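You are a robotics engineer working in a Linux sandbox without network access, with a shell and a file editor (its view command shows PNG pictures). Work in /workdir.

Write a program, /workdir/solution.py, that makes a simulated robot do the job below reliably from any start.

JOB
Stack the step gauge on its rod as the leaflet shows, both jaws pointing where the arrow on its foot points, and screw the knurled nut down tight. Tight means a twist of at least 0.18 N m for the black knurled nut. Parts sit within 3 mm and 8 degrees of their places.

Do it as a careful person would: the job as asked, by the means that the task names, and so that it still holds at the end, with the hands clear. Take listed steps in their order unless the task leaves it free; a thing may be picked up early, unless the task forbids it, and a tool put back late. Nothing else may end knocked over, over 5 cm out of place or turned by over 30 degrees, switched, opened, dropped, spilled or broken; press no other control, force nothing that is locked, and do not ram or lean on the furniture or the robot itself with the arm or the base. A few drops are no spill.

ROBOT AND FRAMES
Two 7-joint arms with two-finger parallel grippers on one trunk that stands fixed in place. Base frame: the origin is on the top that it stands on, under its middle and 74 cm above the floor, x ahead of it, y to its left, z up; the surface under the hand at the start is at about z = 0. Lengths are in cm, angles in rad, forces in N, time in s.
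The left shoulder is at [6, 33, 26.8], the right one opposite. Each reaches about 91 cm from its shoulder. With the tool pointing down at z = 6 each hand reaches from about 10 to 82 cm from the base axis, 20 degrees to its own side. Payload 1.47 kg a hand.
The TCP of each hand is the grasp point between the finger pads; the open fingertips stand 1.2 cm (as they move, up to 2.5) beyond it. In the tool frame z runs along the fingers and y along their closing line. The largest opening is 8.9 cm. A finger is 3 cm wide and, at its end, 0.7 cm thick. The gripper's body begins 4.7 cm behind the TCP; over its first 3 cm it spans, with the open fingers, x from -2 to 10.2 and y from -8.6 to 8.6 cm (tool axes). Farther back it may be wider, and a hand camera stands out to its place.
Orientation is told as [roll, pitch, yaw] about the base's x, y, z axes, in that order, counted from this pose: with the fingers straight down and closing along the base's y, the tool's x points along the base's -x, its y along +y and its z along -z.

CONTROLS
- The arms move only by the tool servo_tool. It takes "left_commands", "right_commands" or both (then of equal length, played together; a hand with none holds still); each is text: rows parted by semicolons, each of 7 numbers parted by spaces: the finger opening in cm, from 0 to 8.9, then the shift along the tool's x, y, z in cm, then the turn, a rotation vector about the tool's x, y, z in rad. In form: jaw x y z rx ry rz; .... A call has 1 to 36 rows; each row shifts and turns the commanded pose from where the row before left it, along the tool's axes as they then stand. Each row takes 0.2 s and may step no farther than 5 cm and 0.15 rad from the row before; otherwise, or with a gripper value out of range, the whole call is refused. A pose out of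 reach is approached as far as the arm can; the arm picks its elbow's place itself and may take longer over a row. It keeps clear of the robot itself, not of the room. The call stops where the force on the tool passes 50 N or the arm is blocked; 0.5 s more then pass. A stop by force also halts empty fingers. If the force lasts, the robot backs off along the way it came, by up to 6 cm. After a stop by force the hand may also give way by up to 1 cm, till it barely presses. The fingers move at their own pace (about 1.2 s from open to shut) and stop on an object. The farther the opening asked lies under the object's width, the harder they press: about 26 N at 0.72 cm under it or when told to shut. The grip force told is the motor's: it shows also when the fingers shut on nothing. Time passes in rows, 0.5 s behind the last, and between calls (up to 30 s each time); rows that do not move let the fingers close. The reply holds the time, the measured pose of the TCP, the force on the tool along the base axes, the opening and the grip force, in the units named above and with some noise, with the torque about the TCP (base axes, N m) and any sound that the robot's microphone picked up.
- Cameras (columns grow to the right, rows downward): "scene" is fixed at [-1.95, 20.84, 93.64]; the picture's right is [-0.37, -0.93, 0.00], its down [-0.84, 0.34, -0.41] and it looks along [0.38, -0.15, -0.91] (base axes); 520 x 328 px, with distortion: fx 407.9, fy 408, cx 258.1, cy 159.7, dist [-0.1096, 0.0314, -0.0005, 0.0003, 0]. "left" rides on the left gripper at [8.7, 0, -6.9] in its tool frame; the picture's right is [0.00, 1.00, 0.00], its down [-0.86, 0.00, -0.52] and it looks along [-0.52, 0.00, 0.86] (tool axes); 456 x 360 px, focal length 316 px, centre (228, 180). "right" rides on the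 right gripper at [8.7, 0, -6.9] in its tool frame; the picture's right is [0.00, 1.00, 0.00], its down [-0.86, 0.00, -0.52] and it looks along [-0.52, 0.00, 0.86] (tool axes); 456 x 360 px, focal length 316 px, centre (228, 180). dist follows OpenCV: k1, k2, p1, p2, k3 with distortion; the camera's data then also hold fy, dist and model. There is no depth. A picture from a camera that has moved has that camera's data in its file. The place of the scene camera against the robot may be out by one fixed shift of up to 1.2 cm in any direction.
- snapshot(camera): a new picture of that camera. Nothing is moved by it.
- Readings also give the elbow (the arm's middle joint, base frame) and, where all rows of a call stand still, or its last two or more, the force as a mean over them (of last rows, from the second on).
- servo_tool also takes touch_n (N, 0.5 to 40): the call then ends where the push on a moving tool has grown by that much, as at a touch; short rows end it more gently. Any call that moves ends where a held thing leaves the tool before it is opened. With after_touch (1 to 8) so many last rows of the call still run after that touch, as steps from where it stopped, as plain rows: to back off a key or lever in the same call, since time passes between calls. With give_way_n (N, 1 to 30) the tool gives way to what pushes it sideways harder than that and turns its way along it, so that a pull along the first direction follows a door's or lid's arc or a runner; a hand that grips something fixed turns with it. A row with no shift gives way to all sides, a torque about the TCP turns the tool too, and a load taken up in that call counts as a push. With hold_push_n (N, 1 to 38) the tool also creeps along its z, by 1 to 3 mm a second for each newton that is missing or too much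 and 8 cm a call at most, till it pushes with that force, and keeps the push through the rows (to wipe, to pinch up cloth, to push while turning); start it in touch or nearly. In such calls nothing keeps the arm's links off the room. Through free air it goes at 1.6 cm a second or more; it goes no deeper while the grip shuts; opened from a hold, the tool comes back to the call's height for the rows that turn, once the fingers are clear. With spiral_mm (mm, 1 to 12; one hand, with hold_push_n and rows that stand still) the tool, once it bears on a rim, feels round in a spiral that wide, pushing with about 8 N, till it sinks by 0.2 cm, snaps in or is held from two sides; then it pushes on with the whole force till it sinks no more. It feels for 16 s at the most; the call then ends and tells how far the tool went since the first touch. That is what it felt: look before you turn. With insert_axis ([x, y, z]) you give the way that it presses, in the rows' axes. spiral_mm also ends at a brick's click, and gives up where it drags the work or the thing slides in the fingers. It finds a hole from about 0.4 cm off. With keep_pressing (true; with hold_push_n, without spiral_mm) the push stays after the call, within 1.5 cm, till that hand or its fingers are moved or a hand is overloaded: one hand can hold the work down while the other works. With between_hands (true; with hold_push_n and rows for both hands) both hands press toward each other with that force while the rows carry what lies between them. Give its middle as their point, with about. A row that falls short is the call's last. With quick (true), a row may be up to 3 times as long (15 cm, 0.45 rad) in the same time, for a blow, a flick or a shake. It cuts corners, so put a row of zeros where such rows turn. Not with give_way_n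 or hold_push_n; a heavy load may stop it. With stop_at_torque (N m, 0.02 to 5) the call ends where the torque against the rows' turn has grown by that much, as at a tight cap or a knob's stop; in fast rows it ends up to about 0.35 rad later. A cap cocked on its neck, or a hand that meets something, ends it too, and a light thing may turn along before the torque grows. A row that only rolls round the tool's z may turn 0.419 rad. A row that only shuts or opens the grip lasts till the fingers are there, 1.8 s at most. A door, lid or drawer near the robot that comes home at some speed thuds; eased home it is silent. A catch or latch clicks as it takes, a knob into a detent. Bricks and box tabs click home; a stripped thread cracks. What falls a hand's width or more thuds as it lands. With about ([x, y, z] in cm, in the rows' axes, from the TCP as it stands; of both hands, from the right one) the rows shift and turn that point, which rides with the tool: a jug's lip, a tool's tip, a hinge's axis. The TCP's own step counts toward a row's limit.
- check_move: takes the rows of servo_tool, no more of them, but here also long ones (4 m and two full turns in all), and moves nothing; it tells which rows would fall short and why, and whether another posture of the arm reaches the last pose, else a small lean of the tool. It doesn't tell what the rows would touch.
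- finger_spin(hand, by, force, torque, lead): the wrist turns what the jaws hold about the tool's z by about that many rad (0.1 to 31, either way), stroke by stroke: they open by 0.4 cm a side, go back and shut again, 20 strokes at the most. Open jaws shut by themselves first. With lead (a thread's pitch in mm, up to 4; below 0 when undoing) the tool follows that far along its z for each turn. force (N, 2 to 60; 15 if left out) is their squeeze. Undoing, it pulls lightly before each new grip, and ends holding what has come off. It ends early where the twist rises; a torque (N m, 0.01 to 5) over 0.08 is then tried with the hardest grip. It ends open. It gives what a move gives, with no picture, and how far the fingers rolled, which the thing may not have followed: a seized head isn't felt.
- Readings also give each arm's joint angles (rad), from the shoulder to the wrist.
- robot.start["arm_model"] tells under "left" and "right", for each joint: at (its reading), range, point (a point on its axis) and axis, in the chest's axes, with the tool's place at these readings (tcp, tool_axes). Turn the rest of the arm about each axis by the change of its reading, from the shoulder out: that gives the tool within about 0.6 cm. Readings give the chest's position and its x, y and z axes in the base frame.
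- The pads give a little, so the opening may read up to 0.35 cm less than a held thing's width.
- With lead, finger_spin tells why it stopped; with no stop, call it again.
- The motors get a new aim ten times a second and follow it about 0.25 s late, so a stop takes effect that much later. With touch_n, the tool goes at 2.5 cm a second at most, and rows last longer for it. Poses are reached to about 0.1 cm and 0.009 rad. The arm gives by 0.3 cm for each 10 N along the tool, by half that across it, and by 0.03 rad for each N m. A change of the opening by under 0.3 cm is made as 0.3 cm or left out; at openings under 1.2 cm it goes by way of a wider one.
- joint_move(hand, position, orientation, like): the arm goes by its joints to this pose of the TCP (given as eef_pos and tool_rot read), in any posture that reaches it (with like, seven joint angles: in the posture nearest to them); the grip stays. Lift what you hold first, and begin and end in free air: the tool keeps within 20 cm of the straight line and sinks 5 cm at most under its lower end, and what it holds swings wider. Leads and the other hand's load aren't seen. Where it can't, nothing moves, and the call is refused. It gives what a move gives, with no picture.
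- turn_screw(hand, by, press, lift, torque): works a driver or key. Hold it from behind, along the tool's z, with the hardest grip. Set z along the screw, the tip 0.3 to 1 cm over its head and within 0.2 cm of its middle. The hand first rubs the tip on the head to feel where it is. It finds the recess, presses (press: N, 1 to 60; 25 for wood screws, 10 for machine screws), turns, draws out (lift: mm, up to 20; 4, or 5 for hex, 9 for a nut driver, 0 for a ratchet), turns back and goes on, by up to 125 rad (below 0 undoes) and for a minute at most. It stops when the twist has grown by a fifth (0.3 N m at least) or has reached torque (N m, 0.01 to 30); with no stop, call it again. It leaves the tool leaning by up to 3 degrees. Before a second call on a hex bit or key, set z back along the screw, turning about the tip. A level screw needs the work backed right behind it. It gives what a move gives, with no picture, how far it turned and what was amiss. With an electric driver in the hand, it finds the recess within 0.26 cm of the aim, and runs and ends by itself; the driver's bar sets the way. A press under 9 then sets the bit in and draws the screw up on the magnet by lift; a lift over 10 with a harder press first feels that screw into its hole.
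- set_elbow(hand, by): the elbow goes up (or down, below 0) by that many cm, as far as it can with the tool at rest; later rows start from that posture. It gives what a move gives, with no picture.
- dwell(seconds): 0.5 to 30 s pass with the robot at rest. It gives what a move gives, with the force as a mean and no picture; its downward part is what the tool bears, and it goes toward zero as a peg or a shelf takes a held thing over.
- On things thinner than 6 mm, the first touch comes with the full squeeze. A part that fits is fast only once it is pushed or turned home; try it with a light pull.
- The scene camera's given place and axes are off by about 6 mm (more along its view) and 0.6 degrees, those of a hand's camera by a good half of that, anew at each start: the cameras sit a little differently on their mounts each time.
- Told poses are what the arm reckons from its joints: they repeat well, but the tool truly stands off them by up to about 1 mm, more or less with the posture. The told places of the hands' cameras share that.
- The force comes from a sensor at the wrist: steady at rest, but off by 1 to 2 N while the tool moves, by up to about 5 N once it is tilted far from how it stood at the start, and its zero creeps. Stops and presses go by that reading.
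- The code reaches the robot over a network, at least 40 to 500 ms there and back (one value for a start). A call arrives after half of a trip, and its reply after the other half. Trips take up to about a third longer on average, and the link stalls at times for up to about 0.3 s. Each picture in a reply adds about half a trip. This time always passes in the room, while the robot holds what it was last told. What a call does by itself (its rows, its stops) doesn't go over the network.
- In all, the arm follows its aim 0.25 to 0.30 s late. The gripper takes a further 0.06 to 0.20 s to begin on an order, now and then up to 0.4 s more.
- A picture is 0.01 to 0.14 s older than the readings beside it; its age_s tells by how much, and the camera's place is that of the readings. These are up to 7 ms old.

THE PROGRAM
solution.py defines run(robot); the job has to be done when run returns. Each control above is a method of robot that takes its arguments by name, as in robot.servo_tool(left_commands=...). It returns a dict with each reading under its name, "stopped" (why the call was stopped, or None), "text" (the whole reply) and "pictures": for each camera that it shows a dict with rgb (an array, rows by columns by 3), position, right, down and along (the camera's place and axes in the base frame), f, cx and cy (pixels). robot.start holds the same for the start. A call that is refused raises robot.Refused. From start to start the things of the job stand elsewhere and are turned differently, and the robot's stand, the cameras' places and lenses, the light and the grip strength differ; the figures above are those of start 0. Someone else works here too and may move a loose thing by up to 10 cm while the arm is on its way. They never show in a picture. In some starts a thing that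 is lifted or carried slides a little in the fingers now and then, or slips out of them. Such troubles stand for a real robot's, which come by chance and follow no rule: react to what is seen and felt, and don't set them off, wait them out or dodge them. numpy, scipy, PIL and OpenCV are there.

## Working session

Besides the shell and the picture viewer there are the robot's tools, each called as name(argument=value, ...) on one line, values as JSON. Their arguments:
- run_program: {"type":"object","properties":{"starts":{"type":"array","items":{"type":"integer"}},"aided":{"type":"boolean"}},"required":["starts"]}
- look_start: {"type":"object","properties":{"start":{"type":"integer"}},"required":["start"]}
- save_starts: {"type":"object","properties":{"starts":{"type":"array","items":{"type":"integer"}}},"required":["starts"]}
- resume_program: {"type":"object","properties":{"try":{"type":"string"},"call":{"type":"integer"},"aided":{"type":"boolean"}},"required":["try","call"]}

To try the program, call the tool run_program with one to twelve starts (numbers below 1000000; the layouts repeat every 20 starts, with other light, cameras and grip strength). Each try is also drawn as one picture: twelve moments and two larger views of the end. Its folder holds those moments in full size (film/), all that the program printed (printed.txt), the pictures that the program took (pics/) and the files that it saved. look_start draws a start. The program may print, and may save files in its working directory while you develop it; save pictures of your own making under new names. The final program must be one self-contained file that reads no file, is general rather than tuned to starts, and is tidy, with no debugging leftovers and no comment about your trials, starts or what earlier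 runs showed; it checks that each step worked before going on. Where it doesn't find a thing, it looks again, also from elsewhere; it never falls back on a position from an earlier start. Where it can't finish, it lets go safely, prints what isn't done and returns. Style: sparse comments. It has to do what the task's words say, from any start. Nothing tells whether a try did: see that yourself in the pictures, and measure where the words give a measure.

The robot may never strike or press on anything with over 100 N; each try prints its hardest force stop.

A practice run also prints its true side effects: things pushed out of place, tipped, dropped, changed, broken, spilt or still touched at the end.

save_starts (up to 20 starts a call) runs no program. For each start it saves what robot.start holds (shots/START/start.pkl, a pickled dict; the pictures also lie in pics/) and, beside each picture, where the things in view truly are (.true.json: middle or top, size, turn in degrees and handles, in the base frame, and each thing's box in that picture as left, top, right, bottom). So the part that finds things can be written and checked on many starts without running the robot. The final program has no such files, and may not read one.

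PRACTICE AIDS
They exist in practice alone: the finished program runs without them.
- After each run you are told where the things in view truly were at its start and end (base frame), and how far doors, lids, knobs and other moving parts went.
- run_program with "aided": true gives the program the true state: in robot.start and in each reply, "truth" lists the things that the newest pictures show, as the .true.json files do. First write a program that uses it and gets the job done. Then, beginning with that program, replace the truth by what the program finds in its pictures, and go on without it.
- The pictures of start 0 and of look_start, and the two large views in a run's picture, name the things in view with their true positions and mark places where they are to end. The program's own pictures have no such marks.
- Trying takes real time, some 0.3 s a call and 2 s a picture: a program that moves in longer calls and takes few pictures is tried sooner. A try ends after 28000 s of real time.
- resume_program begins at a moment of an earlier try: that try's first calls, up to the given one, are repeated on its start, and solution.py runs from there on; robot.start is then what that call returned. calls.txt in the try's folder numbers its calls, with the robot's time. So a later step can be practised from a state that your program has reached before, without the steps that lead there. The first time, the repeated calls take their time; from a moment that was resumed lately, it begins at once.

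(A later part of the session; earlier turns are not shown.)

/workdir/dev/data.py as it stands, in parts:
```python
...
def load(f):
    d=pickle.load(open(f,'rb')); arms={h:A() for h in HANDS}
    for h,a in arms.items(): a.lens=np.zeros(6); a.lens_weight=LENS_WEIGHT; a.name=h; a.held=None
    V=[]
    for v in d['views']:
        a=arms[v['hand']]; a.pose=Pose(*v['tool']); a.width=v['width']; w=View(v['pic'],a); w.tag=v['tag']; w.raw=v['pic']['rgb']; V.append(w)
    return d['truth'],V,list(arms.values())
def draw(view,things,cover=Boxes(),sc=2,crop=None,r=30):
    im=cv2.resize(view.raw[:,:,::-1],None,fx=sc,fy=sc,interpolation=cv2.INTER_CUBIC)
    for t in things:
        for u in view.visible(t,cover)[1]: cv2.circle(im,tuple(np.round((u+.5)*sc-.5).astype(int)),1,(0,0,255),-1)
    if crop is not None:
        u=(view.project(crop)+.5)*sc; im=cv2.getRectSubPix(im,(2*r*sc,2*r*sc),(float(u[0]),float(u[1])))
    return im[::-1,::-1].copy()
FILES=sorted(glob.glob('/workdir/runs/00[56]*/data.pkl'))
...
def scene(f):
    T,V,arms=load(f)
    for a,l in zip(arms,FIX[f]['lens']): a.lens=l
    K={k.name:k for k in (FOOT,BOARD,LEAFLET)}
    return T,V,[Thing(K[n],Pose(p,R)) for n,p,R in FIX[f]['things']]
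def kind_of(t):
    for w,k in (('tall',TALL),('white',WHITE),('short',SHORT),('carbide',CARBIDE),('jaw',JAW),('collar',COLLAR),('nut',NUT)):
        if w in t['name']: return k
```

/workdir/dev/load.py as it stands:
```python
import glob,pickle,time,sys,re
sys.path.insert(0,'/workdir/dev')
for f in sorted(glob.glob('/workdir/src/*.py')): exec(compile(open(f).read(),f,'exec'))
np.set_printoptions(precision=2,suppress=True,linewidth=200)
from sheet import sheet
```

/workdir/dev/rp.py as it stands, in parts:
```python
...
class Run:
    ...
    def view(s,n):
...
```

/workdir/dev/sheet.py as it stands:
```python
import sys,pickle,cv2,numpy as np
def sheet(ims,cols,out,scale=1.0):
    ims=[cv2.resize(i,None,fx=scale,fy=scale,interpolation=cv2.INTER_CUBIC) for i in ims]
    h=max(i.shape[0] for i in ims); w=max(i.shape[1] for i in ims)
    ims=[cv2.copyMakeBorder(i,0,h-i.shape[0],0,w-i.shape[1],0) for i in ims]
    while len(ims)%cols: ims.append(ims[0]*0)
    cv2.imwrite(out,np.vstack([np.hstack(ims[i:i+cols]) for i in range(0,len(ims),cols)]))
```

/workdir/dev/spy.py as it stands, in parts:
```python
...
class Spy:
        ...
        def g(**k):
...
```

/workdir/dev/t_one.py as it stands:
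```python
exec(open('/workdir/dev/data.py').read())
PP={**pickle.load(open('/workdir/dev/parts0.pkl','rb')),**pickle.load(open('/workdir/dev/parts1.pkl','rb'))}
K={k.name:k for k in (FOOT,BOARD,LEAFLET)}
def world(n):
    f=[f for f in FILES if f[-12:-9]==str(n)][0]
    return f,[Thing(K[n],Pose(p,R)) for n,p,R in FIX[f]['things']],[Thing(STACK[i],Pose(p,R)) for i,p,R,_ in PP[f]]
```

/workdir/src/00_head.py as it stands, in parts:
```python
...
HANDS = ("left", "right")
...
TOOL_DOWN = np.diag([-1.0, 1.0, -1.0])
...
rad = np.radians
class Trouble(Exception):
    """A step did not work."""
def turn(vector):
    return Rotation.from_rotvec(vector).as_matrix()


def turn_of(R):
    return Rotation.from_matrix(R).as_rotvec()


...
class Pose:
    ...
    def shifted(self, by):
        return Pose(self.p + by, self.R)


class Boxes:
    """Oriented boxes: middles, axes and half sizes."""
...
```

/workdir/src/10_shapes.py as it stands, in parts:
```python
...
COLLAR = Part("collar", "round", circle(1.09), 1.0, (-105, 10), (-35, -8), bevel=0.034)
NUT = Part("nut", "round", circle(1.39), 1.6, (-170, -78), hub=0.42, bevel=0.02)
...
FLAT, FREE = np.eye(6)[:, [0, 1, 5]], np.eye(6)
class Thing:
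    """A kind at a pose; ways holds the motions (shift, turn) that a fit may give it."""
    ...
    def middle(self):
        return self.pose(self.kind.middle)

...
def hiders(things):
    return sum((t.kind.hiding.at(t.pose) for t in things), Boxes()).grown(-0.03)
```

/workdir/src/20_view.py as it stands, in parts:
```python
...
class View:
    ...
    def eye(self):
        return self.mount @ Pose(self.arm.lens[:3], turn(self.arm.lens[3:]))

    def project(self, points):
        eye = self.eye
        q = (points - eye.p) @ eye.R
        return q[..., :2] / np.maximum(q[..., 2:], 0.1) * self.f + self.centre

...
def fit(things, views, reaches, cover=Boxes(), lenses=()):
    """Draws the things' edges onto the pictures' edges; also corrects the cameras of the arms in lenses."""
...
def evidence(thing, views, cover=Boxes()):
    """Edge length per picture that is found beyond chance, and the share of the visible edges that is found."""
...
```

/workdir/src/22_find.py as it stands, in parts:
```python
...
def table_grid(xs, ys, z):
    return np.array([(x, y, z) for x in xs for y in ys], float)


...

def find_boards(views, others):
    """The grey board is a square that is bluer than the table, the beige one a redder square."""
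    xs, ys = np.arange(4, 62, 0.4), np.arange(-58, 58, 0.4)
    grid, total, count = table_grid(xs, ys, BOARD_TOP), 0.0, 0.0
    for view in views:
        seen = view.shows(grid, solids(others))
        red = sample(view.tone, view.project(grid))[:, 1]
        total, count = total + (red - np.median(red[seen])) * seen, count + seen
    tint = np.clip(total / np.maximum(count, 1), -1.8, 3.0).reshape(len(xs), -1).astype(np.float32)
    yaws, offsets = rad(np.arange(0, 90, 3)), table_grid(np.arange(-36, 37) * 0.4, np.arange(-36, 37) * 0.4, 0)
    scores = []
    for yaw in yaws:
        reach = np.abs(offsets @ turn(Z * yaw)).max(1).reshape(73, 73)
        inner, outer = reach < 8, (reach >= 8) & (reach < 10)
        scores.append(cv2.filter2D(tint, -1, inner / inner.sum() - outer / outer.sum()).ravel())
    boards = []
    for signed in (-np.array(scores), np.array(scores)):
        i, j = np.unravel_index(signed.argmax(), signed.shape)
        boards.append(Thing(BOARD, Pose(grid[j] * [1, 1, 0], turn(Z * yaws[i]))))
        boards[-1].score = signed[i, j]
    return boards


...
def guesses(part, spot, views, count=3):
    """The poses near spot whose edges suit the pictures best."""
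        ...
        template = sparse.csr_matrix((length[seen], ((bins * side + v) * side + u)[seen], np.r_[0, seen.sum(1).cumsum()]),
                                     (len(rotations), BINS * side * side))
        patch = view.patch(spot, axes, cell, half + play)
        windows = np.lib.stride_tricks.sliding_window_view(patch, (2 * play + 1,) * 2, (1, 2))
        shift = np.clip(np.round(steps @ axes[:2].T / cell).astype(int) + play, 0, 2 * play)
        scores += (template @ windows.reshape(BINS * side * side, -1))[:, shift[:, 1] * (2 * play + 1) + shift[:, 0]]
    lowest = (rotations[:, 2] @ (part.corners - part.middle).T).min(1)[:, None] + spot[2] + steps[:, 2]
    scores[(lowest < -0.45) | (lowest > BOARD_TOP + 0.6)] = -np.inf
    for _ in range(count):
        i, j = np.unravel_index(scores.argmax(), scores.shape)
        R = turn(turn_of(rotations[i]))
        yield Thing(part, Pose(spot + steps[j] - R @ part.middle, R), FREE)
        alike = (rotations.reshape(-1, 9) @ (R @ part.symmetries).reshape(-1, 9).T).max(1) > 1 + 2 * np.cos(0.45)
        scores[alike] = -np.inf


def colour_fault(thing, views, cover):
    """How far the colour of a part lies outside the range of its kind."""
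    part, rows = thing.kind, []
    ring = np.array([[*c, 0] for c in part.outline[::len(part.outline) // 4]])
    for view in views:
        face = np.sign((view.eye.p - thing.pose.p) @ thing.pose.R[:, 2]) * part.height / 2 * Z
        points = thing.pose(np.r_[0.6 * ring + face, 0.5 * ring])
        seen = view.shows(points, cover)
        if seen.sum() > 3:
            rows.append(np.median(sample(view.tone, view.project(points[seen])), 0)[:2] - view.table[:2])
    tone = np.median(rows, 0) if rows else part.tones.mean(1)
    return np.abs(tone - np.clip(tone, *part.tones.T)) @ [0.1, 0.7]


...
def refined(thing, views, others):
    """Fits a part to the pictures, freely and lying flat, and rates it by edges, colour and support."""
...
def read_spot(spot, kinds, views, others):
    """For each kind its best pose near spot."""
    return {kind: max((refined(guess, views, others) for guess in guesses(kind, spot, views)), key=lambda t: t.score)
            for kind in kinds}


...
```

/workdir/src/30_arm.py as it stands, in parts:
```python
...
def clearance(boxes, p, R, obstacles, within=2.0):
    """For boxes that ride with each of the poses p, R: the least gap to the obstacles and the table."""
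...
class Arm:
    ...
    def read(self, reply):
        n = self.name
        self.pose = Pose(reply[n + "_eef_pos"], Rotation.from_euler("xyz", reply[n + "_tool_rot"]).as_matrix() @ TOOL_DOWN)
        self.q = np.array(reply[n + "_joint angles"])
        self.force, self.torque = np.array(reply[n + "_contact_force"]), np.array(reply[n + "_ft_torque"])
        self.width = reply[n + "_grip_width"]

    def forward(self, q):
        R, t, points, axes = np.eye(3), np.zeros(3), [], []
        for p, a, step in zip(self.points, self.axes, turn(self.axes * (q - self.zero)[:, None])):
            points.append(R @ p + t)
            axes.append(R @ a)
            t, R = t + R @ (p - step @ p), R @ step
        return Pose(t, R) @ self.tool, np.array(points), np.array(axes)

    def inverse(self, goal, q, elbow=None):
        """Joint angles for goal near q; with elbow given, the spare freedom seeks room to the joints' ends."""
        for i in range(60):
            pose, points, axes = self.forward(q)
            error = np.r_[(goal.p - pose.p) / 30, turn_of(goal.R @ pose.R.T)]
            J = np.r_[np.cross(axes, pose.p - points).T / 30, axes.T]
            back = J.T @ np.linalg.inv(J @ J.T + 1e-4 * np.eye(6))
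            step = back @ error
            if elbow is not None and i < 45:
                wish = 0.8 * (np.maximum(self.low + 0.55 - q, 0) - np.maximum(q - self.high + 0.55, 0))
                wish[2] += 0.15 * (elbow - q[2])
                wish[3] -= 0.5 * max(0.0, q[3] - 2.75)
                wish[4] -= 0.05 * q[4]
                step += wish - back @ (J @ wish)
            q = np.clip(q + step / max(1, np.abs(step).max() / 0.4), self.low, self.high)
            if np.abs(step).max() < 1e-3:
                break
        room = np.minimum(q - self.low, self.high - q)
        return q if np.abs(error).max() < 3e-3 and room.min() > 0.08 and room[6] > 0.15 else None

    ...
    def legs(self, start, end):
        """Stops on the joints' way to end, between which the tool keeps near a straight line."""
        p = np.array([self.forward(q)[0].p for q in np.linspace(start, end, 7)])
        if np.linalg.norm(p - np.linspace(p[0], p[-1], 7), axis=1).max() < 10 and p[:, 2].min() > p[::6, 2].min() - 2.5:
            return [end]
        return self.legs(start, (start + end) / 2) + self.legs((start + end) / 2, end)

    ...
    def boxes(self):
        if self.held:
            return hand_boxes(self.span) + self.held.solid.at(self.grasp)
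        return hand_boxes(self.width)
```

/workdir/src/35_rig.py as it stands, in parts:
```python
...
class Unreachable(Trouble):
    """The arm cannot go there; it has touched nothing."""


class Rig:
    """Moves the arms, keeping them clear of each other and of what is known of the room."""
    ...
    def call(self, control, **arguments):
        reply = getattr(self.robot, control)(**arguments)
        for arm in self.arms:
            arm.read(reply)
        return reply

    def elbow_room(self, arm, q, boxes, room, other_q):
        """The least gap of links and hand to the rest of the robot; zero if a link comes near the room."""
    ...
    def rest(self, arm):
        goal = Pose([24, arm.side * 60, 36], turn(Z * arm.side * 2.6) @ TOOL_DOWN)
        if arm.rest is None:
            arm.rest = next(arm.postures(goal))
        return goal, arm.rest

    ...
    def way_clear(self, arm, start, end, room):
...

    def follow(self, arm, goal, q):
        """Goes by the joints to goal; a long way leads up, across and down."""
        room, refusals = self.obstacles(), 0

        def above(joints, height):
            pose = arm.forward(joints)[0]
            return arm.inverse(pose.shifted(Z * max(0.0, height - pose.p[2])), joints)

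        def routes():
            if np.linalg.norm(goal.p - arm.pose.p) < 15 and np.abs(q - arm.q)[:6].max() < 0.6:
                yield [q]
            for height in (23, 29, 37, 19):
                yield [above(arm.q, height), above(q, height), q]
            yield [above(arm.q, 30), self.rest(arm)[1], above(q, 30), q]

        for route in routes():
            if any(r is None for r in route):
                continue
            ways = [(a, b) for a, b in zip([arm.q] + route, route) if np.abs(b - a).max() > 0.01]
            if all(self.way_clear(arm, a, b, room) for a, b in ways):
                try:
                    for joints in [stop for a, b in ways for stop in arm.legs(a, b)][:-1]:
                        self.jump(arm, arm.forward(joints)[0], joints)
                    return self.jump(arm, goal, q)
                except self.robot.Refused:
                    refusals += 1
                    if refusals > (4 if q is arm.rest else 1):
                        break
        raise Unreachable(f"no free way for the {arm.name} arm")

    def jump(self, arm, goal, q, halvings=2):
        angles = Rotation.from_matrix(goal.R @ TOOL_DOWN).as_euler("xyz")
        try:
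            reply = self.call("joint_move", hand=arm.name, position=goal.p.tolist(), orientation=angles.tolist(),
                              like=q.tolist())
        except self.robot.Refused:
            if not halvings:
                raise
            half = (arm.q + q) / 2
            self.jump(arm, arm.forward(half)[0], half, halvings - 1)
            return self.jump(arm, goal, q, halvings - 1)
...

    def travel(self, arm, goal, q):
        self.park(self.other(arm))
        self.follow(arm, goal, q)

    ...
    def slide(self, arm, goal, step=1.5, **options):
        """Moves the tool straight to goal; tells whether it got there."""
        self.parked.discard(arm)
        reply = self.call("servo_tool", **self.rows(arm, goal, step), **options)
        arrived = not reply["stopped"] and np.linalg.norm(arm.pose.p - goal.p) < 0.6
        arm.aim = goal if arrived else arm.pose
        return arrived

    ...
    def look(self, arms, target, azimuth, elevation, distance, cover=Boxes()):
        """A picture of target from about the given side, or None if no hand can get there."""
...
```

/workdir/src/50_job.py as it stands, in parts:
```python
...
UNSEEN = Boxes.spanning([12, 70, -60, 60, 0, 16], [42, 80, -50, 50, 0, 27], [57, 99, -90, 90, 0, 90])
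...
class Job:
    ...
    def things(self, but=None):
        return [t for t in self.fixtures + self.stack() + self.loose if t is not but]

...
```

```bash
cd /workdir; export OMP_NUM_THREADS=1 OPENBLAS_NUM_THREADS=1; cp -r src dev/src_013; python3 - <<'E'
def sub(f,*pairs):
    s=open(f).read()
    for a,b in pairs:
        assert s.count(a)==1,(f,a,s.count(a))
        s=s.replace(a,b)
    open(f,'w').write(s)
sub('src/30_arm.py',
 ("def inverse(self, goal, q, elbow=None):","def inverse(self, goal, q, elbow=None, margin=0.08):"),
 ("room.min() > 0.08 and room[6] > 0.15 else","min(room.min(), room[6] / 2) >= margin else"))
s=open('src/35_rig.py').read()
a=s.index("    def follow("); b=s.index("    def travel(")
s=s[:a]+'''    def follow(self, arm, goal, q):
        """Goes by the joints to goal; a long way leads up, across and down."""
        room = self.obstacles()

        def above(joints, height):
            pose = arm.forward(joints)[0]
            raised = arm.inverse(pose.shifted(Z * max(0.0, height - pose.p[2])), joints, margin=0)
            return joints if raised is None else raised

        def routes():
            if np.linalg.norm(goal.p - arm.pose.p) < 15 and np.abs(q - arm.q)[:6].max() < 0.6:
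                yield [q]
            for height in (23, 29, 37, 19):
                yield [above(arm.q, height), above(q, height), q]
            yield [above(arm.q, 30), self.rest(arm)[1], above(q, 30), q]

        for route in routes():
            ways = [(a, b) for a, b in zip([arm.q] + route, route) if np.abs(b - a).max() > 0.01]
            if all(self.way_clear(arm, a, b, room) for a, b in ways):
                return self.run_route(arm, [arm.q] + ([stop for a, b in ways for stop in arm.legs(a, b)] or [q]), goal)
        raise Unreachable(f"no free way for the {arm.name} arm")

    def run_route(self, arm, stops, goal):
        """Where the robot refuses a joint move, the tool is led along the rest of the same path."""
        try:
            while len(stops) > 1:
                self.jump(arm, goal if len(stops) == 2 else arm.forward(stops[1])[0], stops[1])
                stops = stops[1:]
        except self.robot.Refused:
            way = [q for a, b in zip(stops, stops[1:]) for q in np.linspace(a, b, 2 + int(np.abs(b - a).max() / 0.3))[1:]]
            for pose in [arm.forward(q)[0] for q in way[:-1]] + [goal]:
                if not self.slide(arm, pose, 3):
                    raise Unreachable(f"the {arm.name} arm fell short") from None

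    def jump(self, arm, goal, q):
        angles = Rotation.from_matrix(goal.R @ TOOL_DOWN).as_euler("xyz")
        reply = self.call("joint_move", hand=arm.name, position=goal.p.tolist(), orientation=angles.tolist(), like=q.tolist())
        self.parked.discard(arm)
        arm.aim = goal
        if reply["stopped"] or np.linalg.norm(arm.pose.p - goal.p) > 0.6:
            arm.aim = arm.pose
            raise Trouble(f"the {arm.name} arm was stopped on its way: {reply['stopped']}")

'''+s[b:]
s=s.replace('''arrived = not reply["stopped"] and np.linalg.norm(arm.pose.p - goal.p) < 0.6''','''miss = goal.inverse() @ arm.pose
        arrived = not reply["stopped"] and np.linalg.norm(miss.p) < 0.6 and np.linalg.norm(turn_of(miss.R)) < 0.08''')
s=s.replace('"""The arm cannot go there; it has touched nothing."""','"""The arm cannot go there."""')
open('src/35_rig.py','w').write(s)
sub('src/22_find.py',
 ('''def find_boards(''','''def settled(thing, views, cover=Boxes()):
    """The best of the fits that start at and around the thing's pose."""
    tried = [Thing(thing.kind, thing.pose @ Pose(step)) for step in table_grid((0, -0.9, 0.9), (0, -0.9, 0.9), 0)]
    for copy in tried:
        fit([copy], views, (8, 6, 4, 3, 2), cover)
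        copy.score, copy.share = evidence(copy, views, cover)
    return max(tried, key=lambda t: t.score)


def find_boards('''))
E
cat > /tmp/a.py <<'E'
exec(open('/workdir/dev/rp.py').read())
for name in ('116','117','100','119'):
    r=Run('013_start'+name); V=[r.view(n) for n in r.ns[:14]]
    foot=r.things[0]; F=[V[i] for i in (6,7,12,13)]
    for k in (0,2):
        t0=time.time(); s=settled(foot,F[k:k+2]); print(name,s.pose.p-foot.pose.p,s.score,s.share,evidence(foot,F[k:k+2]),time.time()-t0)
    b=find_boards(V[:2],[r.things[0],r.things[3]]); print([t.score for t in b])
E
python3 /tmp/a.py; grep -l "1.5, 0.7" runs/013*/log.txt
```

```text
116 [-0.18 -0.72  0.  ] 10.681462661805242 0.49412786581979695 (np.float64(-9.927401702947677), np.float64(0.17889120925265792)) 0.19068288803100586
116 [ 0.3  -0.82  0.  ] 28.02238247985967 0.7612744256579547 (np.float64(2.368875475640923), np.float64(0.36606307913662)) 0.19391942024230957
[np.float32(1.3814244), np.float32(2.1763887)]
117 [ 0.21 -0.04  0.  ] 30.124264893796656 0.7888775543142665 (np.float64(23.08505197904346), np.float64(0.6800286639546873)) 0.21373772621154785
117 [-0.09 -0.06  0.  ] 22.7636370678188 0.6757961243292697 (np.float64(20.884208106468222), np.float64(0.6470760172816573)) 0.21239662170410156
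[np.float32(1.5709563), np.float32(2.1826804)]
100 [-0.25  0.47  0.  ] 16.162026194736637 0.5768961067439812 (np.float64(-0.3680138492098486), np.float64(0.3244232164565517)) 0.22870111465454102
100 [-0.2  -0.46  0.  ] 17.046359623923586 0.5880546545233094 (np.float64(3.6030934741702474), np.float64(0.3845386526303694)) 0.21891093254089355
[np.float32(1.4697158), np.float32(1.7094216)]
119 [-0.17  0.06  0.  ] 24.65421212601933 0.7139599851266905 (np.float64(17.81844965704926), np.float64(0.607778975162237)) 0.19690179824829102
119 [-0.22  0.05  0.  ] 16.857773702006774 0.838964926272142 (np.float64(11.423623548549907), np.float64(0.6757353662031983)) 0.14389872550964355
[np.float32(1.4485406), np.float32(0.6905581)]
runs/013_start119/log.txt
```

```bash
cd /workdir; export OMP_NUM_THREADS=1 OPENBLAS_NUM_THREADS=1; cat > /tmp/a.py <<'E'
exec(open('/workdir/dev/rp.py').read())
sys.path.insert(0,'/workdir/dev')
from sheet import sheet
r=Run('013_start119'); V=[r.view(n) for n in r.ns[:2]]
b=find_boards(V[:2],[r.things[0],r.things[3]]); print([t.pose.p for t in b],[t.pose.p for t in r.things[1:3]])
sheet([draw(V[i],b,sc=1) for i in (0,1)],2,'/workdir/v/a.png',1.2)
E
python3 /tmp/a.py
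```

```text
[array([33.6, 17.2,  0. ]), array([ 32. , -20.8,   0. ])] [array([33.28, 17.29,  0.  ]), array([ 32.34, -21.25,   0.  ])]
```

View /workdir/v/a.png

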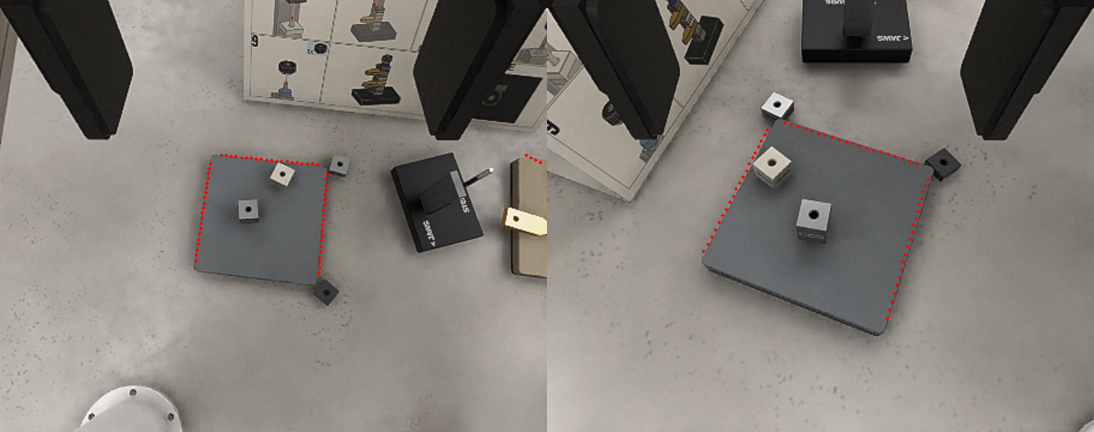

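```bash
cd /workdir; export OMP_NUM_THREADS=1 OPENBLAS_NUM_THREADS=1; head -12 runs/013_start119/log.txt | cut -c1-150; cat > /tmp/a.py <<'E'
exec(open('/workdir/dev/load.py').read())
class R_:
    class Refused(Exception): pass
for f in sorted(glob.glob('/workdir/shots/*/start.pkl')):
    r=R_(); r.start=pickle.load(open(f,'rb'))
    rig=Rig(r,lambda:UNSEEN); out=[]
    for a in rig.arms:
        a.pose=Pose([*a.pose.p[:2],38],a.pose.R); a.q=a.inverse(a.pose,a.q)
    def jump(arm,goal,q): arm.pose=goal; arm.q=q; rig.parked.discard(arm)
    rig.jump=jump; rig.picture=lambda a:1
    for a in rig.arms[::-1]: out.append(rig.look([a],np.array([34,a.side*16,0]),0,rad(78),52))
    if not all(out): print(f[15:-10],out,[r.start[h+'_eef_pos'] for h in HANDS])
print(len(glob.glob('/workdir/shots/*/start.pkl')))
E
python3 /tmp/a.py
```

```text
  #1 2s servo l [45.63, 7.6, 38.01] [0.0, -0.001, 0.0] F [-0.1, 0.2, -0.4] T [-0.02, -0.02, -0.01] w 8.88 0.0   
  #2 2s servo r [36.97, -27.82, 37.99] [-0.003, 0.0, -0.003] F [0.2, 0.0, 0.1] T [0.01, 0.02, 0.0] w 8.88 0.0   
  #3 6s joint r [24.02, -60.05, 35.96] [0.002, 0.003, -2.599] F [-0.1, 0.5, 0.0] T [-0.08, -0.01, 0.0] w 8.88 0.1   dq 0.04
  #4 8s joint l [29.06, 16.02, 41.48] [-0.003, 0.33, -0.002] F [0.3, 0.0, 0.2] T [-0.01, 0.03, 0.0] w 8.88 0.0   dq 0.01
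  #5 snapshot left
fixtures [33.5, 63.5, 1.5, 0.7]
  #6 17s joint l [32.06, 23.05, 24.14] [0.002, 0.126, -1.321] F [0.3, -0.3, -0.3] T [0.05, 0.05, -0.01] w 8.88 0.0   dq 0.04
  #7 snapshot left
  #8 23s joint l [27.77, 15.51, 24.19] [0.0, 0.122, 0.276] F [0.1, 0.2, -0.3] T [-0.04, 0.02, 0.0] w 8.88 0.2   dq 0.02
  #9 snapshot left
  #10 26s joint l [35.2, 11.36, 24.14] [0.0, 0.121, 1.831] F [-0.2, -0.2, -0.2] T [0.01, -0.02, 0.0] w 8.88 0.2   dq 0.01
  #11 snapshot left
14 [None, 1] [[38.91, -4.32, 28.16], [40.42, -44.95, 34.9]]
19 [None, 1] [[45.66, 7.12, 25.3], [38.03, -26.39, 32.48]]
20
```

```bash
cd /workdir; export OMP_NUM_THREADS=1 OPENBLAS_NUM_THREADS=1; cat > /tmp/b.py <<'E'
exec(open('/workdir/dev/load.py').read())
class R_:
    class Refused(Exception): pass
P=[]
for f in sorted(glob.glob('/workdir/shots/*/start.pkl')):
    r=R_(); r.start=pickle.load(open(f,'rb')); P.append(r.start['left_eef_pos']+r.start['right_eef_pos'])
    if f[15:-10] not in('14','19'): continue
    rig=Rig(r,lambda:UNSEEN)
    for a in rig.arms:
        a.pose=Pose([*a.pose.p[:2],38],a.pose.R); a.q=a.inverse(a.pose,a.q)
    a=rig.arms[0]; print(a.q,rig.rest(a)[1])
    for q in np.linspace(a.q,a.rest,12):
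        t=a.forward(q)[0]; print(t.p,clearance(a.boxes(),t.p,t.R,UNSEEN,3),'%.1f'%rig.elbow_room(a,q,a.boxes(),UNSEEN,rig.arms[1].q))
P=np.array(P); print(P.min(0),P.max(0))
E
python3 /tmp/b.py
```

```text
[ 0.66  0.09  0.21  1.5  -0.02  1.55 -2.28] [-0.98 -0.51  0.    2.14 -0.    1.51 -1.52]
[38.91 -4.32 38.  ] [3.] 8.0
[43.37  2.52 38.21] [3.] 8.0
[46.5   9.83 38.34] [3.] 8.0
[48.28 17.37 38.41] [2.36] 8.0
[48.72 24.87 38.4 ] [0.7] 8.0
[47.88 32.1  38.31] [0.73] 8.0
[45.87 38.85 38.15] [2.4] 8.0
[42.81 44.92 37.89] [3.] 8.0
[38.9  50.16 37.55] [3.] 8.0
[34.32 54.46 37.12] [3.] 8.0
[29.29 57.74 36.61] [3.] 8.0
[24. 60. 36.] [3.] 8.0
[ 0.5   0.    0.08  1.6   0.    1.54 -2.57] [-0.98 -0.51 -0.    2.14 -0.    1.51 -1.53]
[45.66  7.12 38.  ] [3.] 8.0
[47.68 13.53 38.14] [3.] 8.0
[48.7  20.   38.21] [2.27] 8.0
[48.76 26.36 38.22] [1.86] 8.0
[47.89 32.49 38.17] [1.51] 8.0
[46.18 38.24 38.05] [2.42] 8.0
[43.71 43.51 37.87] [3.] 8.0
[40.59 48.2  37.62] [3.] 8.0
[36.94 52.24 37.31] [3.] 8.0
[32.87 55.57 36.94] [3.] 8.0
[28.52 58.16 36.5 ] [3.] 8.0
[24. 60. 36.] [3.] 8.0
[ 35.84  -4.32  25.3   35.92 -44.95  28.92] [49.33 46.03 35.49 52.76 -0.73 35.84]
```

```bash
cd /workdir; export OMP_NUM_THREADS=1 OPENBLAS_NUM_THREADS=1; grep -n "nut\|snapshot" runs/013_start117/log.txt | grep -B3 -A6 "inspect nut" | head -24 | cut -c1-140; cat > /tmp/a.py <<'E'
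exec(open('/workdir/dev/t_one.py').read())
for f in FILES:
    T,V,th=scene(f); _,_,P=world(f[-12:-9])
    for p in P:
        if p.kind is not NUT: continue
        i,t=[(i,t) for i,t in enumerate(T) if kind_of(t) is NUT][0]
        C=[v for v in V if v.tag=='part%d'%i]; oth=th+[q for q in P if q is not p]; spot=np.r_[p.middle[:2],1.8]
        if t['tilt']<5: continue
        for pair in itertools.combinations(range(len(C)),2):
            W=[C[k] for k in pair]; o=read_spot(spot,[NUT],W,oth)[NUT]
            fl=refined(Thing(NUT,o.pose@Pose([0,0,.42],turn(X*np.pi))),W,oth)
            print(f[-12:-9],pair,t['tilt'],'%3d'%np.degrees(o.tilt),o.middle-t['centre'],'%.1f %.2f'%(o.score,o.share),'flip %3d'%np.degrees(fl.tilt),fl.middle-t['centre'],'%.1f %.2f'%(fl.score,fl.share))
E
python3 /tmp/a.py
```

```text
981:  #582 snapshot left
989:  #589 snapshot left
995:  #595 snapshot right
996:inspect nut err [-0.25  0.03 -0.01] t90.0/90.0 score 2.8 0.47 2 {}
997:pick nut right lean 40 [-0.08  2.21  0.61] 2.78 2.78
1003:  #601 snapshot right
1004:hover nut err [-0.26  0.07 -0.01] t90.0/90.0 score 3.3 0.50 (1.8890315679616076, 0.4536824939493204)
1009:  #606 snapshot right
1010:held prior nut err [ 0.07 -0.03  0.1 ] t89.8/90.0 score 0.0 0.00
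1011:held fit nut err [0.15 0.06 0.17] t89.8/90.0 score 1.2 0.41 rot 0.0
--
1032:held fit nut err [0.33 0.04 0.46] t30.4/150.0 score 4.9 0.66 rot 18.3
1042:  #625 snapshot right
1044:  #627 snapshot right
1045:inspect nut err [0.01 0.08 0.  ] t180.0/180.0 score 10.7 0.79 2 {}
1046:pick nut right lean -0 [-0.   -0.   -1.89] 2.78 2.78
1049:  #630 snapshot right
1050:hover nut err [-0.05  0.07  0.  ] t180.0/180.0 score 9.6 0.74 (9.087277798726852, 0.7425244194633142)
1055:  #635 snapshot right
1056:held prior nut err [ 0.08 -0.04 -0.  ] t179.8/180.0 score 0.0 0.00
1057:held fit nut err [ 0.22  0.02 -0.  ] t179.8/180.0 score 8.8 0.75 rot 0.0
--
1064:held fit nut err [-0.    0.11  0.2 ] t179.8/180.0 score 8.7 0.76 rot 0.1
1071:  #644 snapshot right
101 (0, 1) 90  89 [ 0.05  0.04 -0.02] 6.9 0.71 flip  90 [-0.37  0.11 -0.02] 4.7 0.55
102 (0, 1) 90  74 [0.03 0.07 0.04] 2.7 0.56 flip 104 [0.44 0.03 0.14] 2.4 0.51
106 (0, 1) 10  12 [ 0.09  0.07 -0.14] 9.0 0.87 flip 168 [ 0.07 -0.02  0.28] 5.2 0.61
108 (0, 1) 52  53 [0.09 0.16 0.54] 6.4 0.72 flip 123 [-0.17  0.08  0.66] 3.2 0.57
109 (0, 1) 90  90 [-0.09  0.07 -0.01] 8.3 0.77 flip  89 [-0.    0.49 -0.01] 5.7 0.62
110 (0, 1) 90 113 [0.18 0.32 0.19] 0.8 0.50 flip  67 [ 0.03 -0.06  0.03] 1.4 0.43
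111 (0, 1) 40  41 [-0.08  0.08  0.03] 7.2 0.77 flip 138 [-0.18 -0.18  0.32] 5.4 0.60Traceback (most recent call last):
  File "/tmp/a.py", line 6, in <module>
    i,t=[(i,t) for i,t in enumerate(T) if kind_of(t) is NUT][0]
        ~~~~~~~~~~~~~~~~~~~~~~~~~~~~~~~~~~~~~~~~~~~~~~~~~~~~^^^
IndexError: list index out of range
```

```bash
cd /workdir; export OMP_NUM_THREADS=1 OPENBLAS_NUM_THREADS=1; cat > /tmp/a.py <<'E'
exec(open('/workdir/dev/t_one.py').read()); exec(open('/workdir/dev/rp.py').read().split('\n',1)[1])
sys.path.insert(0,'/workdir/dev')
from sheet import sheet
ims=[]; cases=[]
for n in (101,102,109,110):
    f,_,P=world(n); T,V,th=scene(f); p=[p for p in P if p.kind is NUT][0]
    i,t=[(i,t) for i,t in enumerate(T) if kind_of(t) is NUT][0]
    cases.append(([v for v in V if v.tag=='part%d'%i],th+[q for q in P if q is not p],np.r_[p.middle[:2],1.8]))
r=Run('013_start117'); nut=[t for t in r.things if t.kind is NUT][0]
W=[r.view(589),r.view(595)]; L=re.findall(r'lens.*',r.log)[-1]; print(L)
cases.append((W,r.things[:4],np.r_[nut.middle[:2],1.8]))
for W,oth,spot in cases:
    o=read_spot(spot,[NUT],W,oth)[NUT]; print(o.score,o.share,np.degrees(o.tilt))
    for v in W:
        v.raw=np.uint8(255*(v.raw/255)**.6); ims.append(draw(v,[o],hiders(oth),sc=3,crop=o.middle,r=50))
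sheet(ims[::2]+ims[1::2],5,'/workdir/v/a.png',1)
E
python3 /tmp/a.py
```

```text
lens [array([ 0.12,  0.04, -0.27]), array([-0.09,  0.06,  0.42])]
6.903430340161196 0.7142052532484942 89.99999999999959
2.6901246095844016 0.5588659914973974 74.84884756500182
8.304822720460663 0.7671912925076226 90.00000000000102
0.7985542447516509 0.4964764212785007 113.10760920749827
4.060948200636029 0.5896831052791663 90.00000000000003
```

View /workdir/v/a.png

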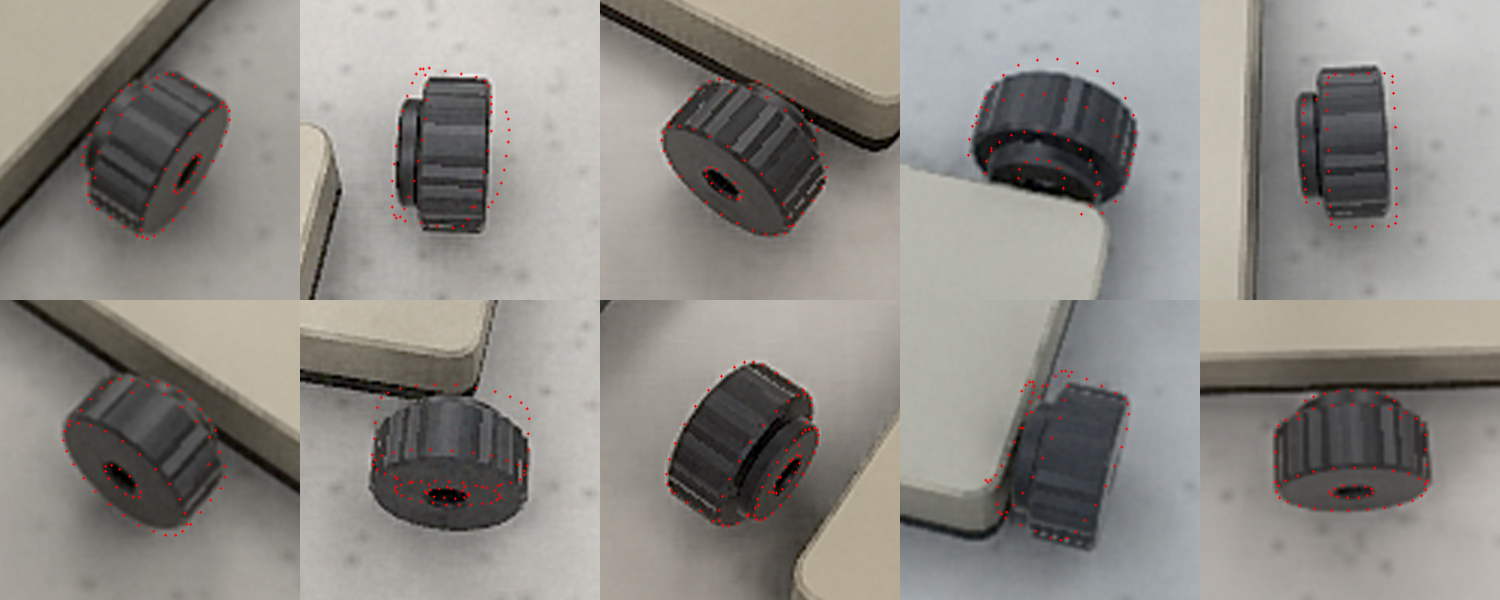

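```bash
cd /workdir; export OMP_NUM_THREADS=1 OPENBLAS_NUM_THREADS=1; python3 - <<'E'
f='src/22_find.py'; s=open(f).read()
a=s.index("    for _ in range(count):\n        i, j"); b=s.index("def colour_fault")
s=s[:a]+'''    lean = np.abs(rotations[:, 2, 2])
    steady = (lean > 0.99) | (lean < 0.1)
    for allowed in count * [steady] + count * [np.ones_like(steady)]:
        i, j = np.unravel_index(np.where(allowed[:, None], scores, -np.inf).argmax(), scores.shape)
        R = turn(turn_of(rotations[i]))
        yield Thing(part, Pose(spot + steps[j] - R @ part.middle, R), FREE)
        alike = (rotations.reshape(-1, 9) @ (R @ part.symmetries).reshape(-1, 9).T).max(1) > 1 + 2 * np.cos(0.45)
        scores[alike] = -np.inf


'''+s[b:]
open(f,'w').write(s)
E
cat > dev/t_close.py <<'E'
exec(open('/workdir/dev/t_one.py').read())
for f in FILES[int(sys.argv[1])::2]:
    T,V,th=scene(f); _,_,P=world(f[-12:-9])
    for p in P:
        c=[(i,t) for i,t in enumerate(T) if kind_of(t) is p.kind]
        if not c: continue
        i,t=min(c,key=lambda c:np.linalg.norm(p.middle-c[1]['centre'])); tt=t['tilt'] if p.kind is NUT else min(t['tilt'],180-t['tilt'])
        C=[v for v in V if v.tag=='part%d'%i]; oth=th+[q for q in P if q is not p]; spot=np.r_[p.middle[:2],1.8]
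        if len(C)<2: continue
        t0=time.time(); O=[refined(g,C,oth) for g in guesses(p.kind,spot,C,5)]; dt=time.time()-t0
        o=max(O,key=lambda t:t.score); o3=max(O[:3]+O[5:8],key=lambda t:t.score)
        bad=lambda p:np.linalg.norm(p.middle-t['centre'])>.3 or abs(np.degrees(p.tilt)-tt)>8
        if tt>4 and p.kind in(NUT,COLLAR) or bad(o) or bad(o3) or o.score>o3.score+.5 or o.share<.6: print(f[-12:-9],'%-7s'%p.kind.name[:7],tt,'%3d'%np.degrees(o.tilt),o.middle-t['centre'],'%.1f %.2f'%(o.score,o.share),'BAD'*int(bad(o)),'BAD3'*int(bad(o3)),np.round([g.score for g in O]).astype(int),'%.1fs'%dt)
E
python3 dev/t_close.py 0 > /tmp/0 & python3 dev/t_close.py 1 > /tmp/1; wait; cat /tmp/0 /tmp/1
```

```text
101 nut     90  89 [ 0.05  0.04 -0.02] 6.9 0.71   [ 7  1  4  2  3  2  0 -1  2  1] 0.2s
101 collar  59  57 [-0.02  0.15 -0.02] 5.4 0.84   [ 0  1 -1 -1 -1  5 -1  0 -1 -1] 0.1s
105 collar  90  89 [ 0.02  0.05 -0.01] 4.8 0.73   [ 5  2  1  0 -1  2  1 -1  0  0] 0.1s
107 jaw     46  43 [-0.17  0.21 -0.12] 4.3 0.51   [-7 -3 -1 -1 -4  4 -8 -1 -6 -3] 0.3s
109 nut     90  90 [-0.09  0.07 -0.01] 8.3 0.77   [ 8  5 -1  2  0 -3  3  0  3  1] 0.2s
109 collar  90  89 [-0.1   0.07 -0.01] 4.7 0.72   [ 5 -3 -2 -2 -3 -6 -4 -4 -3 -1] 0.1s
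111 nut     40  41 [-0.08  0.08  0.03] 7.2 0.77   [ 4  1  1  0 -5  7  4  5  2  1] 0.1s
102 20 mm c 90  90 [-0.14  0.03  0.  ] 5.5 0.59   [ 5  2  1  0  0  2  0 -2 -2  0] 0.2s
102 nut     90  90 [ 0.13  0.07 -0.01] 3.5 0.54  BAD3 [-3  2  1  4  0  0  1 -8 -3 -1] 0.2s
104 collar  90  89 [-0.09 -0.07 -0.01] 5.3 0.73   [ 5  1  0 -2  0  2  0  0 -1  1] 0.1s
106 nut     10  11 [ 0.09  0.08 -0.13] 8.8 0.85   [ 9 -2 -1 -4 -4 -1  2 -5  0 -5] 0.1s
108 jaw     26  26 [0.16 0.21 0.52] 6.4 0.69 BAD BAD3 [  4  -1  -7  -9 -12   6   6  -6   1 -10] 0.3s
108 20 mm c 46  37 [-0.24 -0.04 -0.11] 2.9 0.48 BAD BAD3 [ 1  0 -4 -9 -2  3 -9 -1 -1  1] 0.2s
108 nut     52  53 [0.09 0.16 0.54] 6.4 0.72 BAD BAD3 [  2   2   0 -10  -1   6   0   2  -4   0] 0.1s
110 15 mm s 90  89 [-1.63 -1.6   0.  ] -3.4 0.12 BAD BAD3 [-6 -3 -5 -7 -5 -4 -4 -7 -6 -7] 0.2s
110 nut     90  29 [ 0.12 -0.19 -0.24] 1.8 0.48 BAD BAD3 [ 1  1  1  1  0  1  2 -2  0  0] 0.1s
112 collar  90  89 [ 0.05  0.03 -0.01] 4.0 0.83   [ 4 -1  0 -2 -2  1 -3 -2 -4 -3] 0.1s
```

```bash
cd /workdir; export OMP_NUM_THREADS=1 OPENBLAS_NUM_THREADS=1; cat > /tmp/a.py <<'E'
exec(open('/workdir/dev/t_one.py').read())
sys.path.insert(0,'/workdir/dev')
from sheet import sheet
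ims=[]
for n in (102,110):
    f,_,P=world(n); T,V,th=scene(f); p=[p for p in P if p.kind is NUT][0]
    i,t=[(i,t) for i,t in enumerate(T) if kind_of(t) is NUT][0]
    W=[v for v in V if v.tag=='part%d'%i]; oth=th+[q for q in P if q is not p]
    O=[refined(Thing(NUT,Pose(t['centre'],turn(Z*a)@turn(X*np.pi/2))),W,oth) for a in np.arange(24)*np.pi/12]
    o=max(O,key=lambda t:t.score); print(o.score,o.share,np.degrees(o.tilt),o.middle-t['centre'],[v.arm.lens for v in W],colour_fault(o,W,hiders(oth)))
    for v in W:
        v.raw=np.uint8(255*(v.raw/255)**.6); ims.append(draw(v,[o],hiders(oth),sc=4,crop=o.middle,r=45))
        u=v.project(o.middle); e=cv2.getRectSubPix(v.edges.max(0),(90,90),(float(u[0]),float(u[1])))[::-1,::-1]
        ims.append(cv2.cvtColor(cv2.resize(np.uint8(e*255),None,fx=4,fy=4,interpolation=0),cv2.COLOR_GRAY2BGR))
sheet(ims,4,'/workdir/v/a.png',1)
E
python3 /tmp/a.py
```

```text
3.6315189815755744 0.6224592382105594 86.35873814257444 [0.04 0.08 0.01] [array([-0.03, -0.08, -0.2 , -0.01,  0.  , -0.  ]), array([-0.03, -0.08, -0.2 , -0.01,  0.  , -0.  ])] 0.0
3.4627835446331896 0.5238049870170516 89.99999999999973 [ 0.03 -0.01 -0.01] [array([ 0.29, -0.22,  0.37, -0.01, -0.  , -0.  ]), array([ 0.29, -0.22,  0.37, -0.01, -0.  , -0.  ])] 0.0
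```

View /workdir/v/a.png

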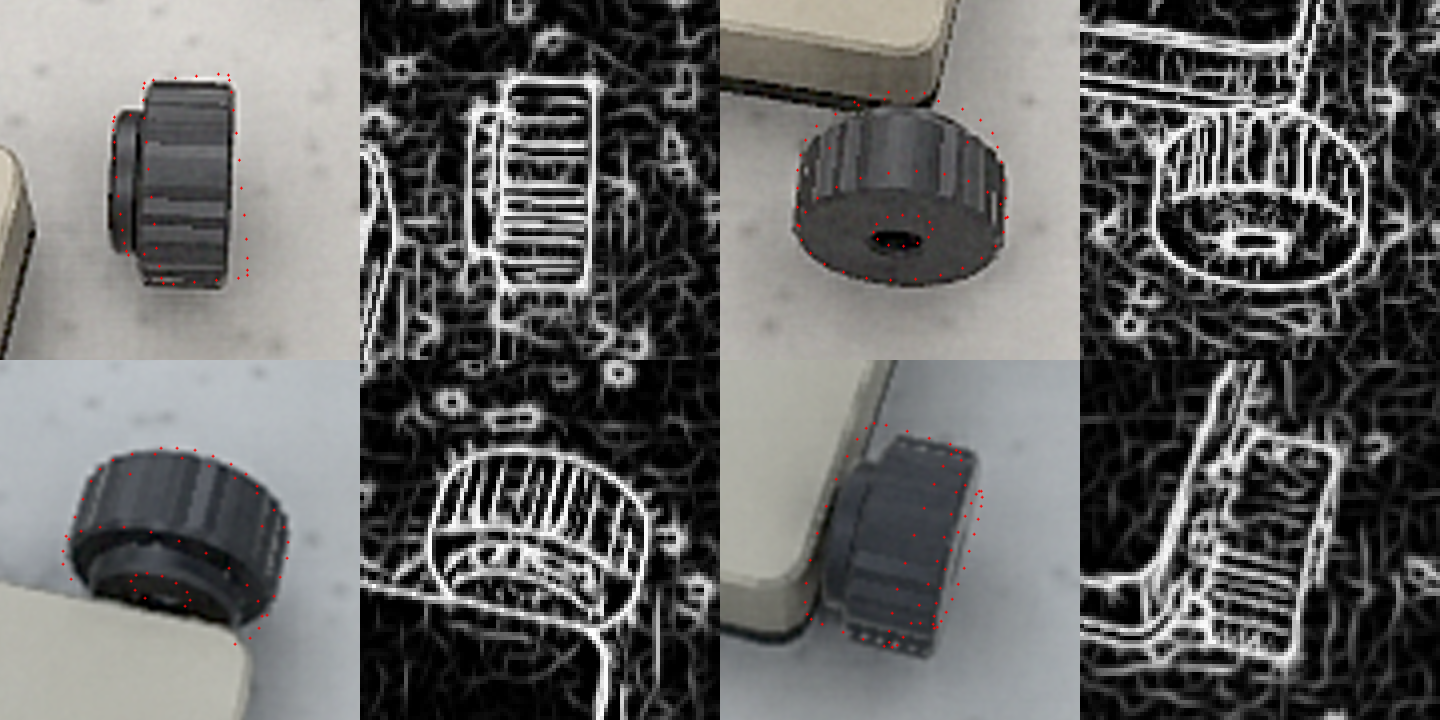

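```bash
cd /workdir; export OMP_NUM_THREADS=1 OPENBLAS_NUM_THREADS=1; cat > /tmp/a.py <<'E'
exec(open('/workdir/dev/t_one.py').read())
rng=np.random.default_rng(0)
for n in (102,110,101):
    f,_,P=world(n); T,V,th=scene(f); p=[p for p in P if p.kind is NUT][0]
    i,t=[(i,t) for i,t in enumerate(T) if kind_of(t) is NUT][0]
    W=[v for v in V if v.tag=='part%d'%i]; oth=th+[q for q in P if q is not p]; cov=hiders(oth)
    O=[refined(Thing(NUT,Pose(t['centre'],turn(Z*a)@turn(X*np.pi/2))),W,oth) for a in np.arange(24)*np.pi/12]
    o=max(O,key=lambda t:t.score)
    for reaches in ((4,3,2,1.5),(8,6,4,3,2,1.5),(12,9,6,4,3,2,1.5)):
        R=[]
        for k in range(30):
            c=Thing(NUT,Pose(o.pose.p+rng.normal(0,.15,3),turn(rng.normal(0,.1,3))@o.pose.R),FREE); fit([c],W,reaches,cov); c.score,c.share=evidence(c,W,cov); R.append(c)
        b=max(R,key=lambda t:t.score); print(n,reaches[0],'%.1f %.2f'%(b.score,b.share),np.degrees(b.tilt).round(),b.middle-t['centre'],np.sort([r.score for r in R])[::4].round(1))
    for v in W:
        c=Thing(NUT,b.pose,FREE); fit([c],[v],(8,6,4,3,2,1.5),cov); print('  single',evidence(c,[v],cov),(c.middle-t['centre'])@v.eye.R,np.degrees(c.tilt))
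E
python3 /tmp/a.py
```

```text
102 4 7.3 0.81 89.0 [ 0.11  0.05 -0.36] [-1.3  1.2  2.3  2.8  4.   4.4  5.4  7.2]
102 8 7.5 0.83 89.0 [ 0.11  0.04 -0.41] [0.8 4.4 6.9 7.1 7.2 7.2 7.3 7.5]
102 12 7.5 0.83 89.0 [ 0.11  0.03 -0.42] [6.8 7.  7.  7.1 7.2 7.3 7.3 7.4]
  single (np.float64(6.224668648671234), np.float64(0.9378974939899523)) [ 0.12 -0.12 -0.13] 89.77212617131316
  single (np.float64(8.43894387407149), np.float64(0.8375560960144298)) [ 0.07 -0.1  -0.04] 88.85274924265897
110 4 3.6 0.57 91.0 [-0.04 -0.34 -0.33] [0.1 1.  1.9 2.4 3.  3.1 3.3 3.5]
110 8 4.5 0.65 87.0 [ 0.04 -0.34 -0.44] [2.6 2.9 3.1 3.1 3.2 3.3 3.4 3.7]
110 12 3.5 0.61 88.0 [ 0.02 -0.32 -0.38] [2.8 2.9 3.  3.1 3.2 3.2 3.3 3.4]
  single (np.float64(5.2705480212442515), np.float64(0.692723089177209)) [ 0.04  0.07 -0.04] 90.4040353800893
  single (np.float64(3.710910346508184), np.float64(0.5733592752278909)) [-0.39 -0.12 -0.15] 89.45058808631622
101 4 7.6 0.79 90.0 [0.02 0.07 0.15] [0.9 2.1 2.7 4.7 6.2 7.1 7.2 7.3]
101 8 7.6 0.79 90.0 [0.02 0.08 0.15] [0.6 3.8 7.1 7.1 7.2 7.3 7.3 7.4]
101 12 7.5 0.79 90.0 [0.02 0.07 0.15] [1.2 7.1 7.1 7.2 7.3 7.3 7.3 7.4]
  single (np.float64(6.8017276429646625), np.float64(0.751670007819289)) [ 0.04  0.   -0.03] 91.02802043040286
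  single (np.float64(8.13219276514129), np.float64(0.8189640029816257)) [0.05 0.13 0.21] 88.44861571835229
```

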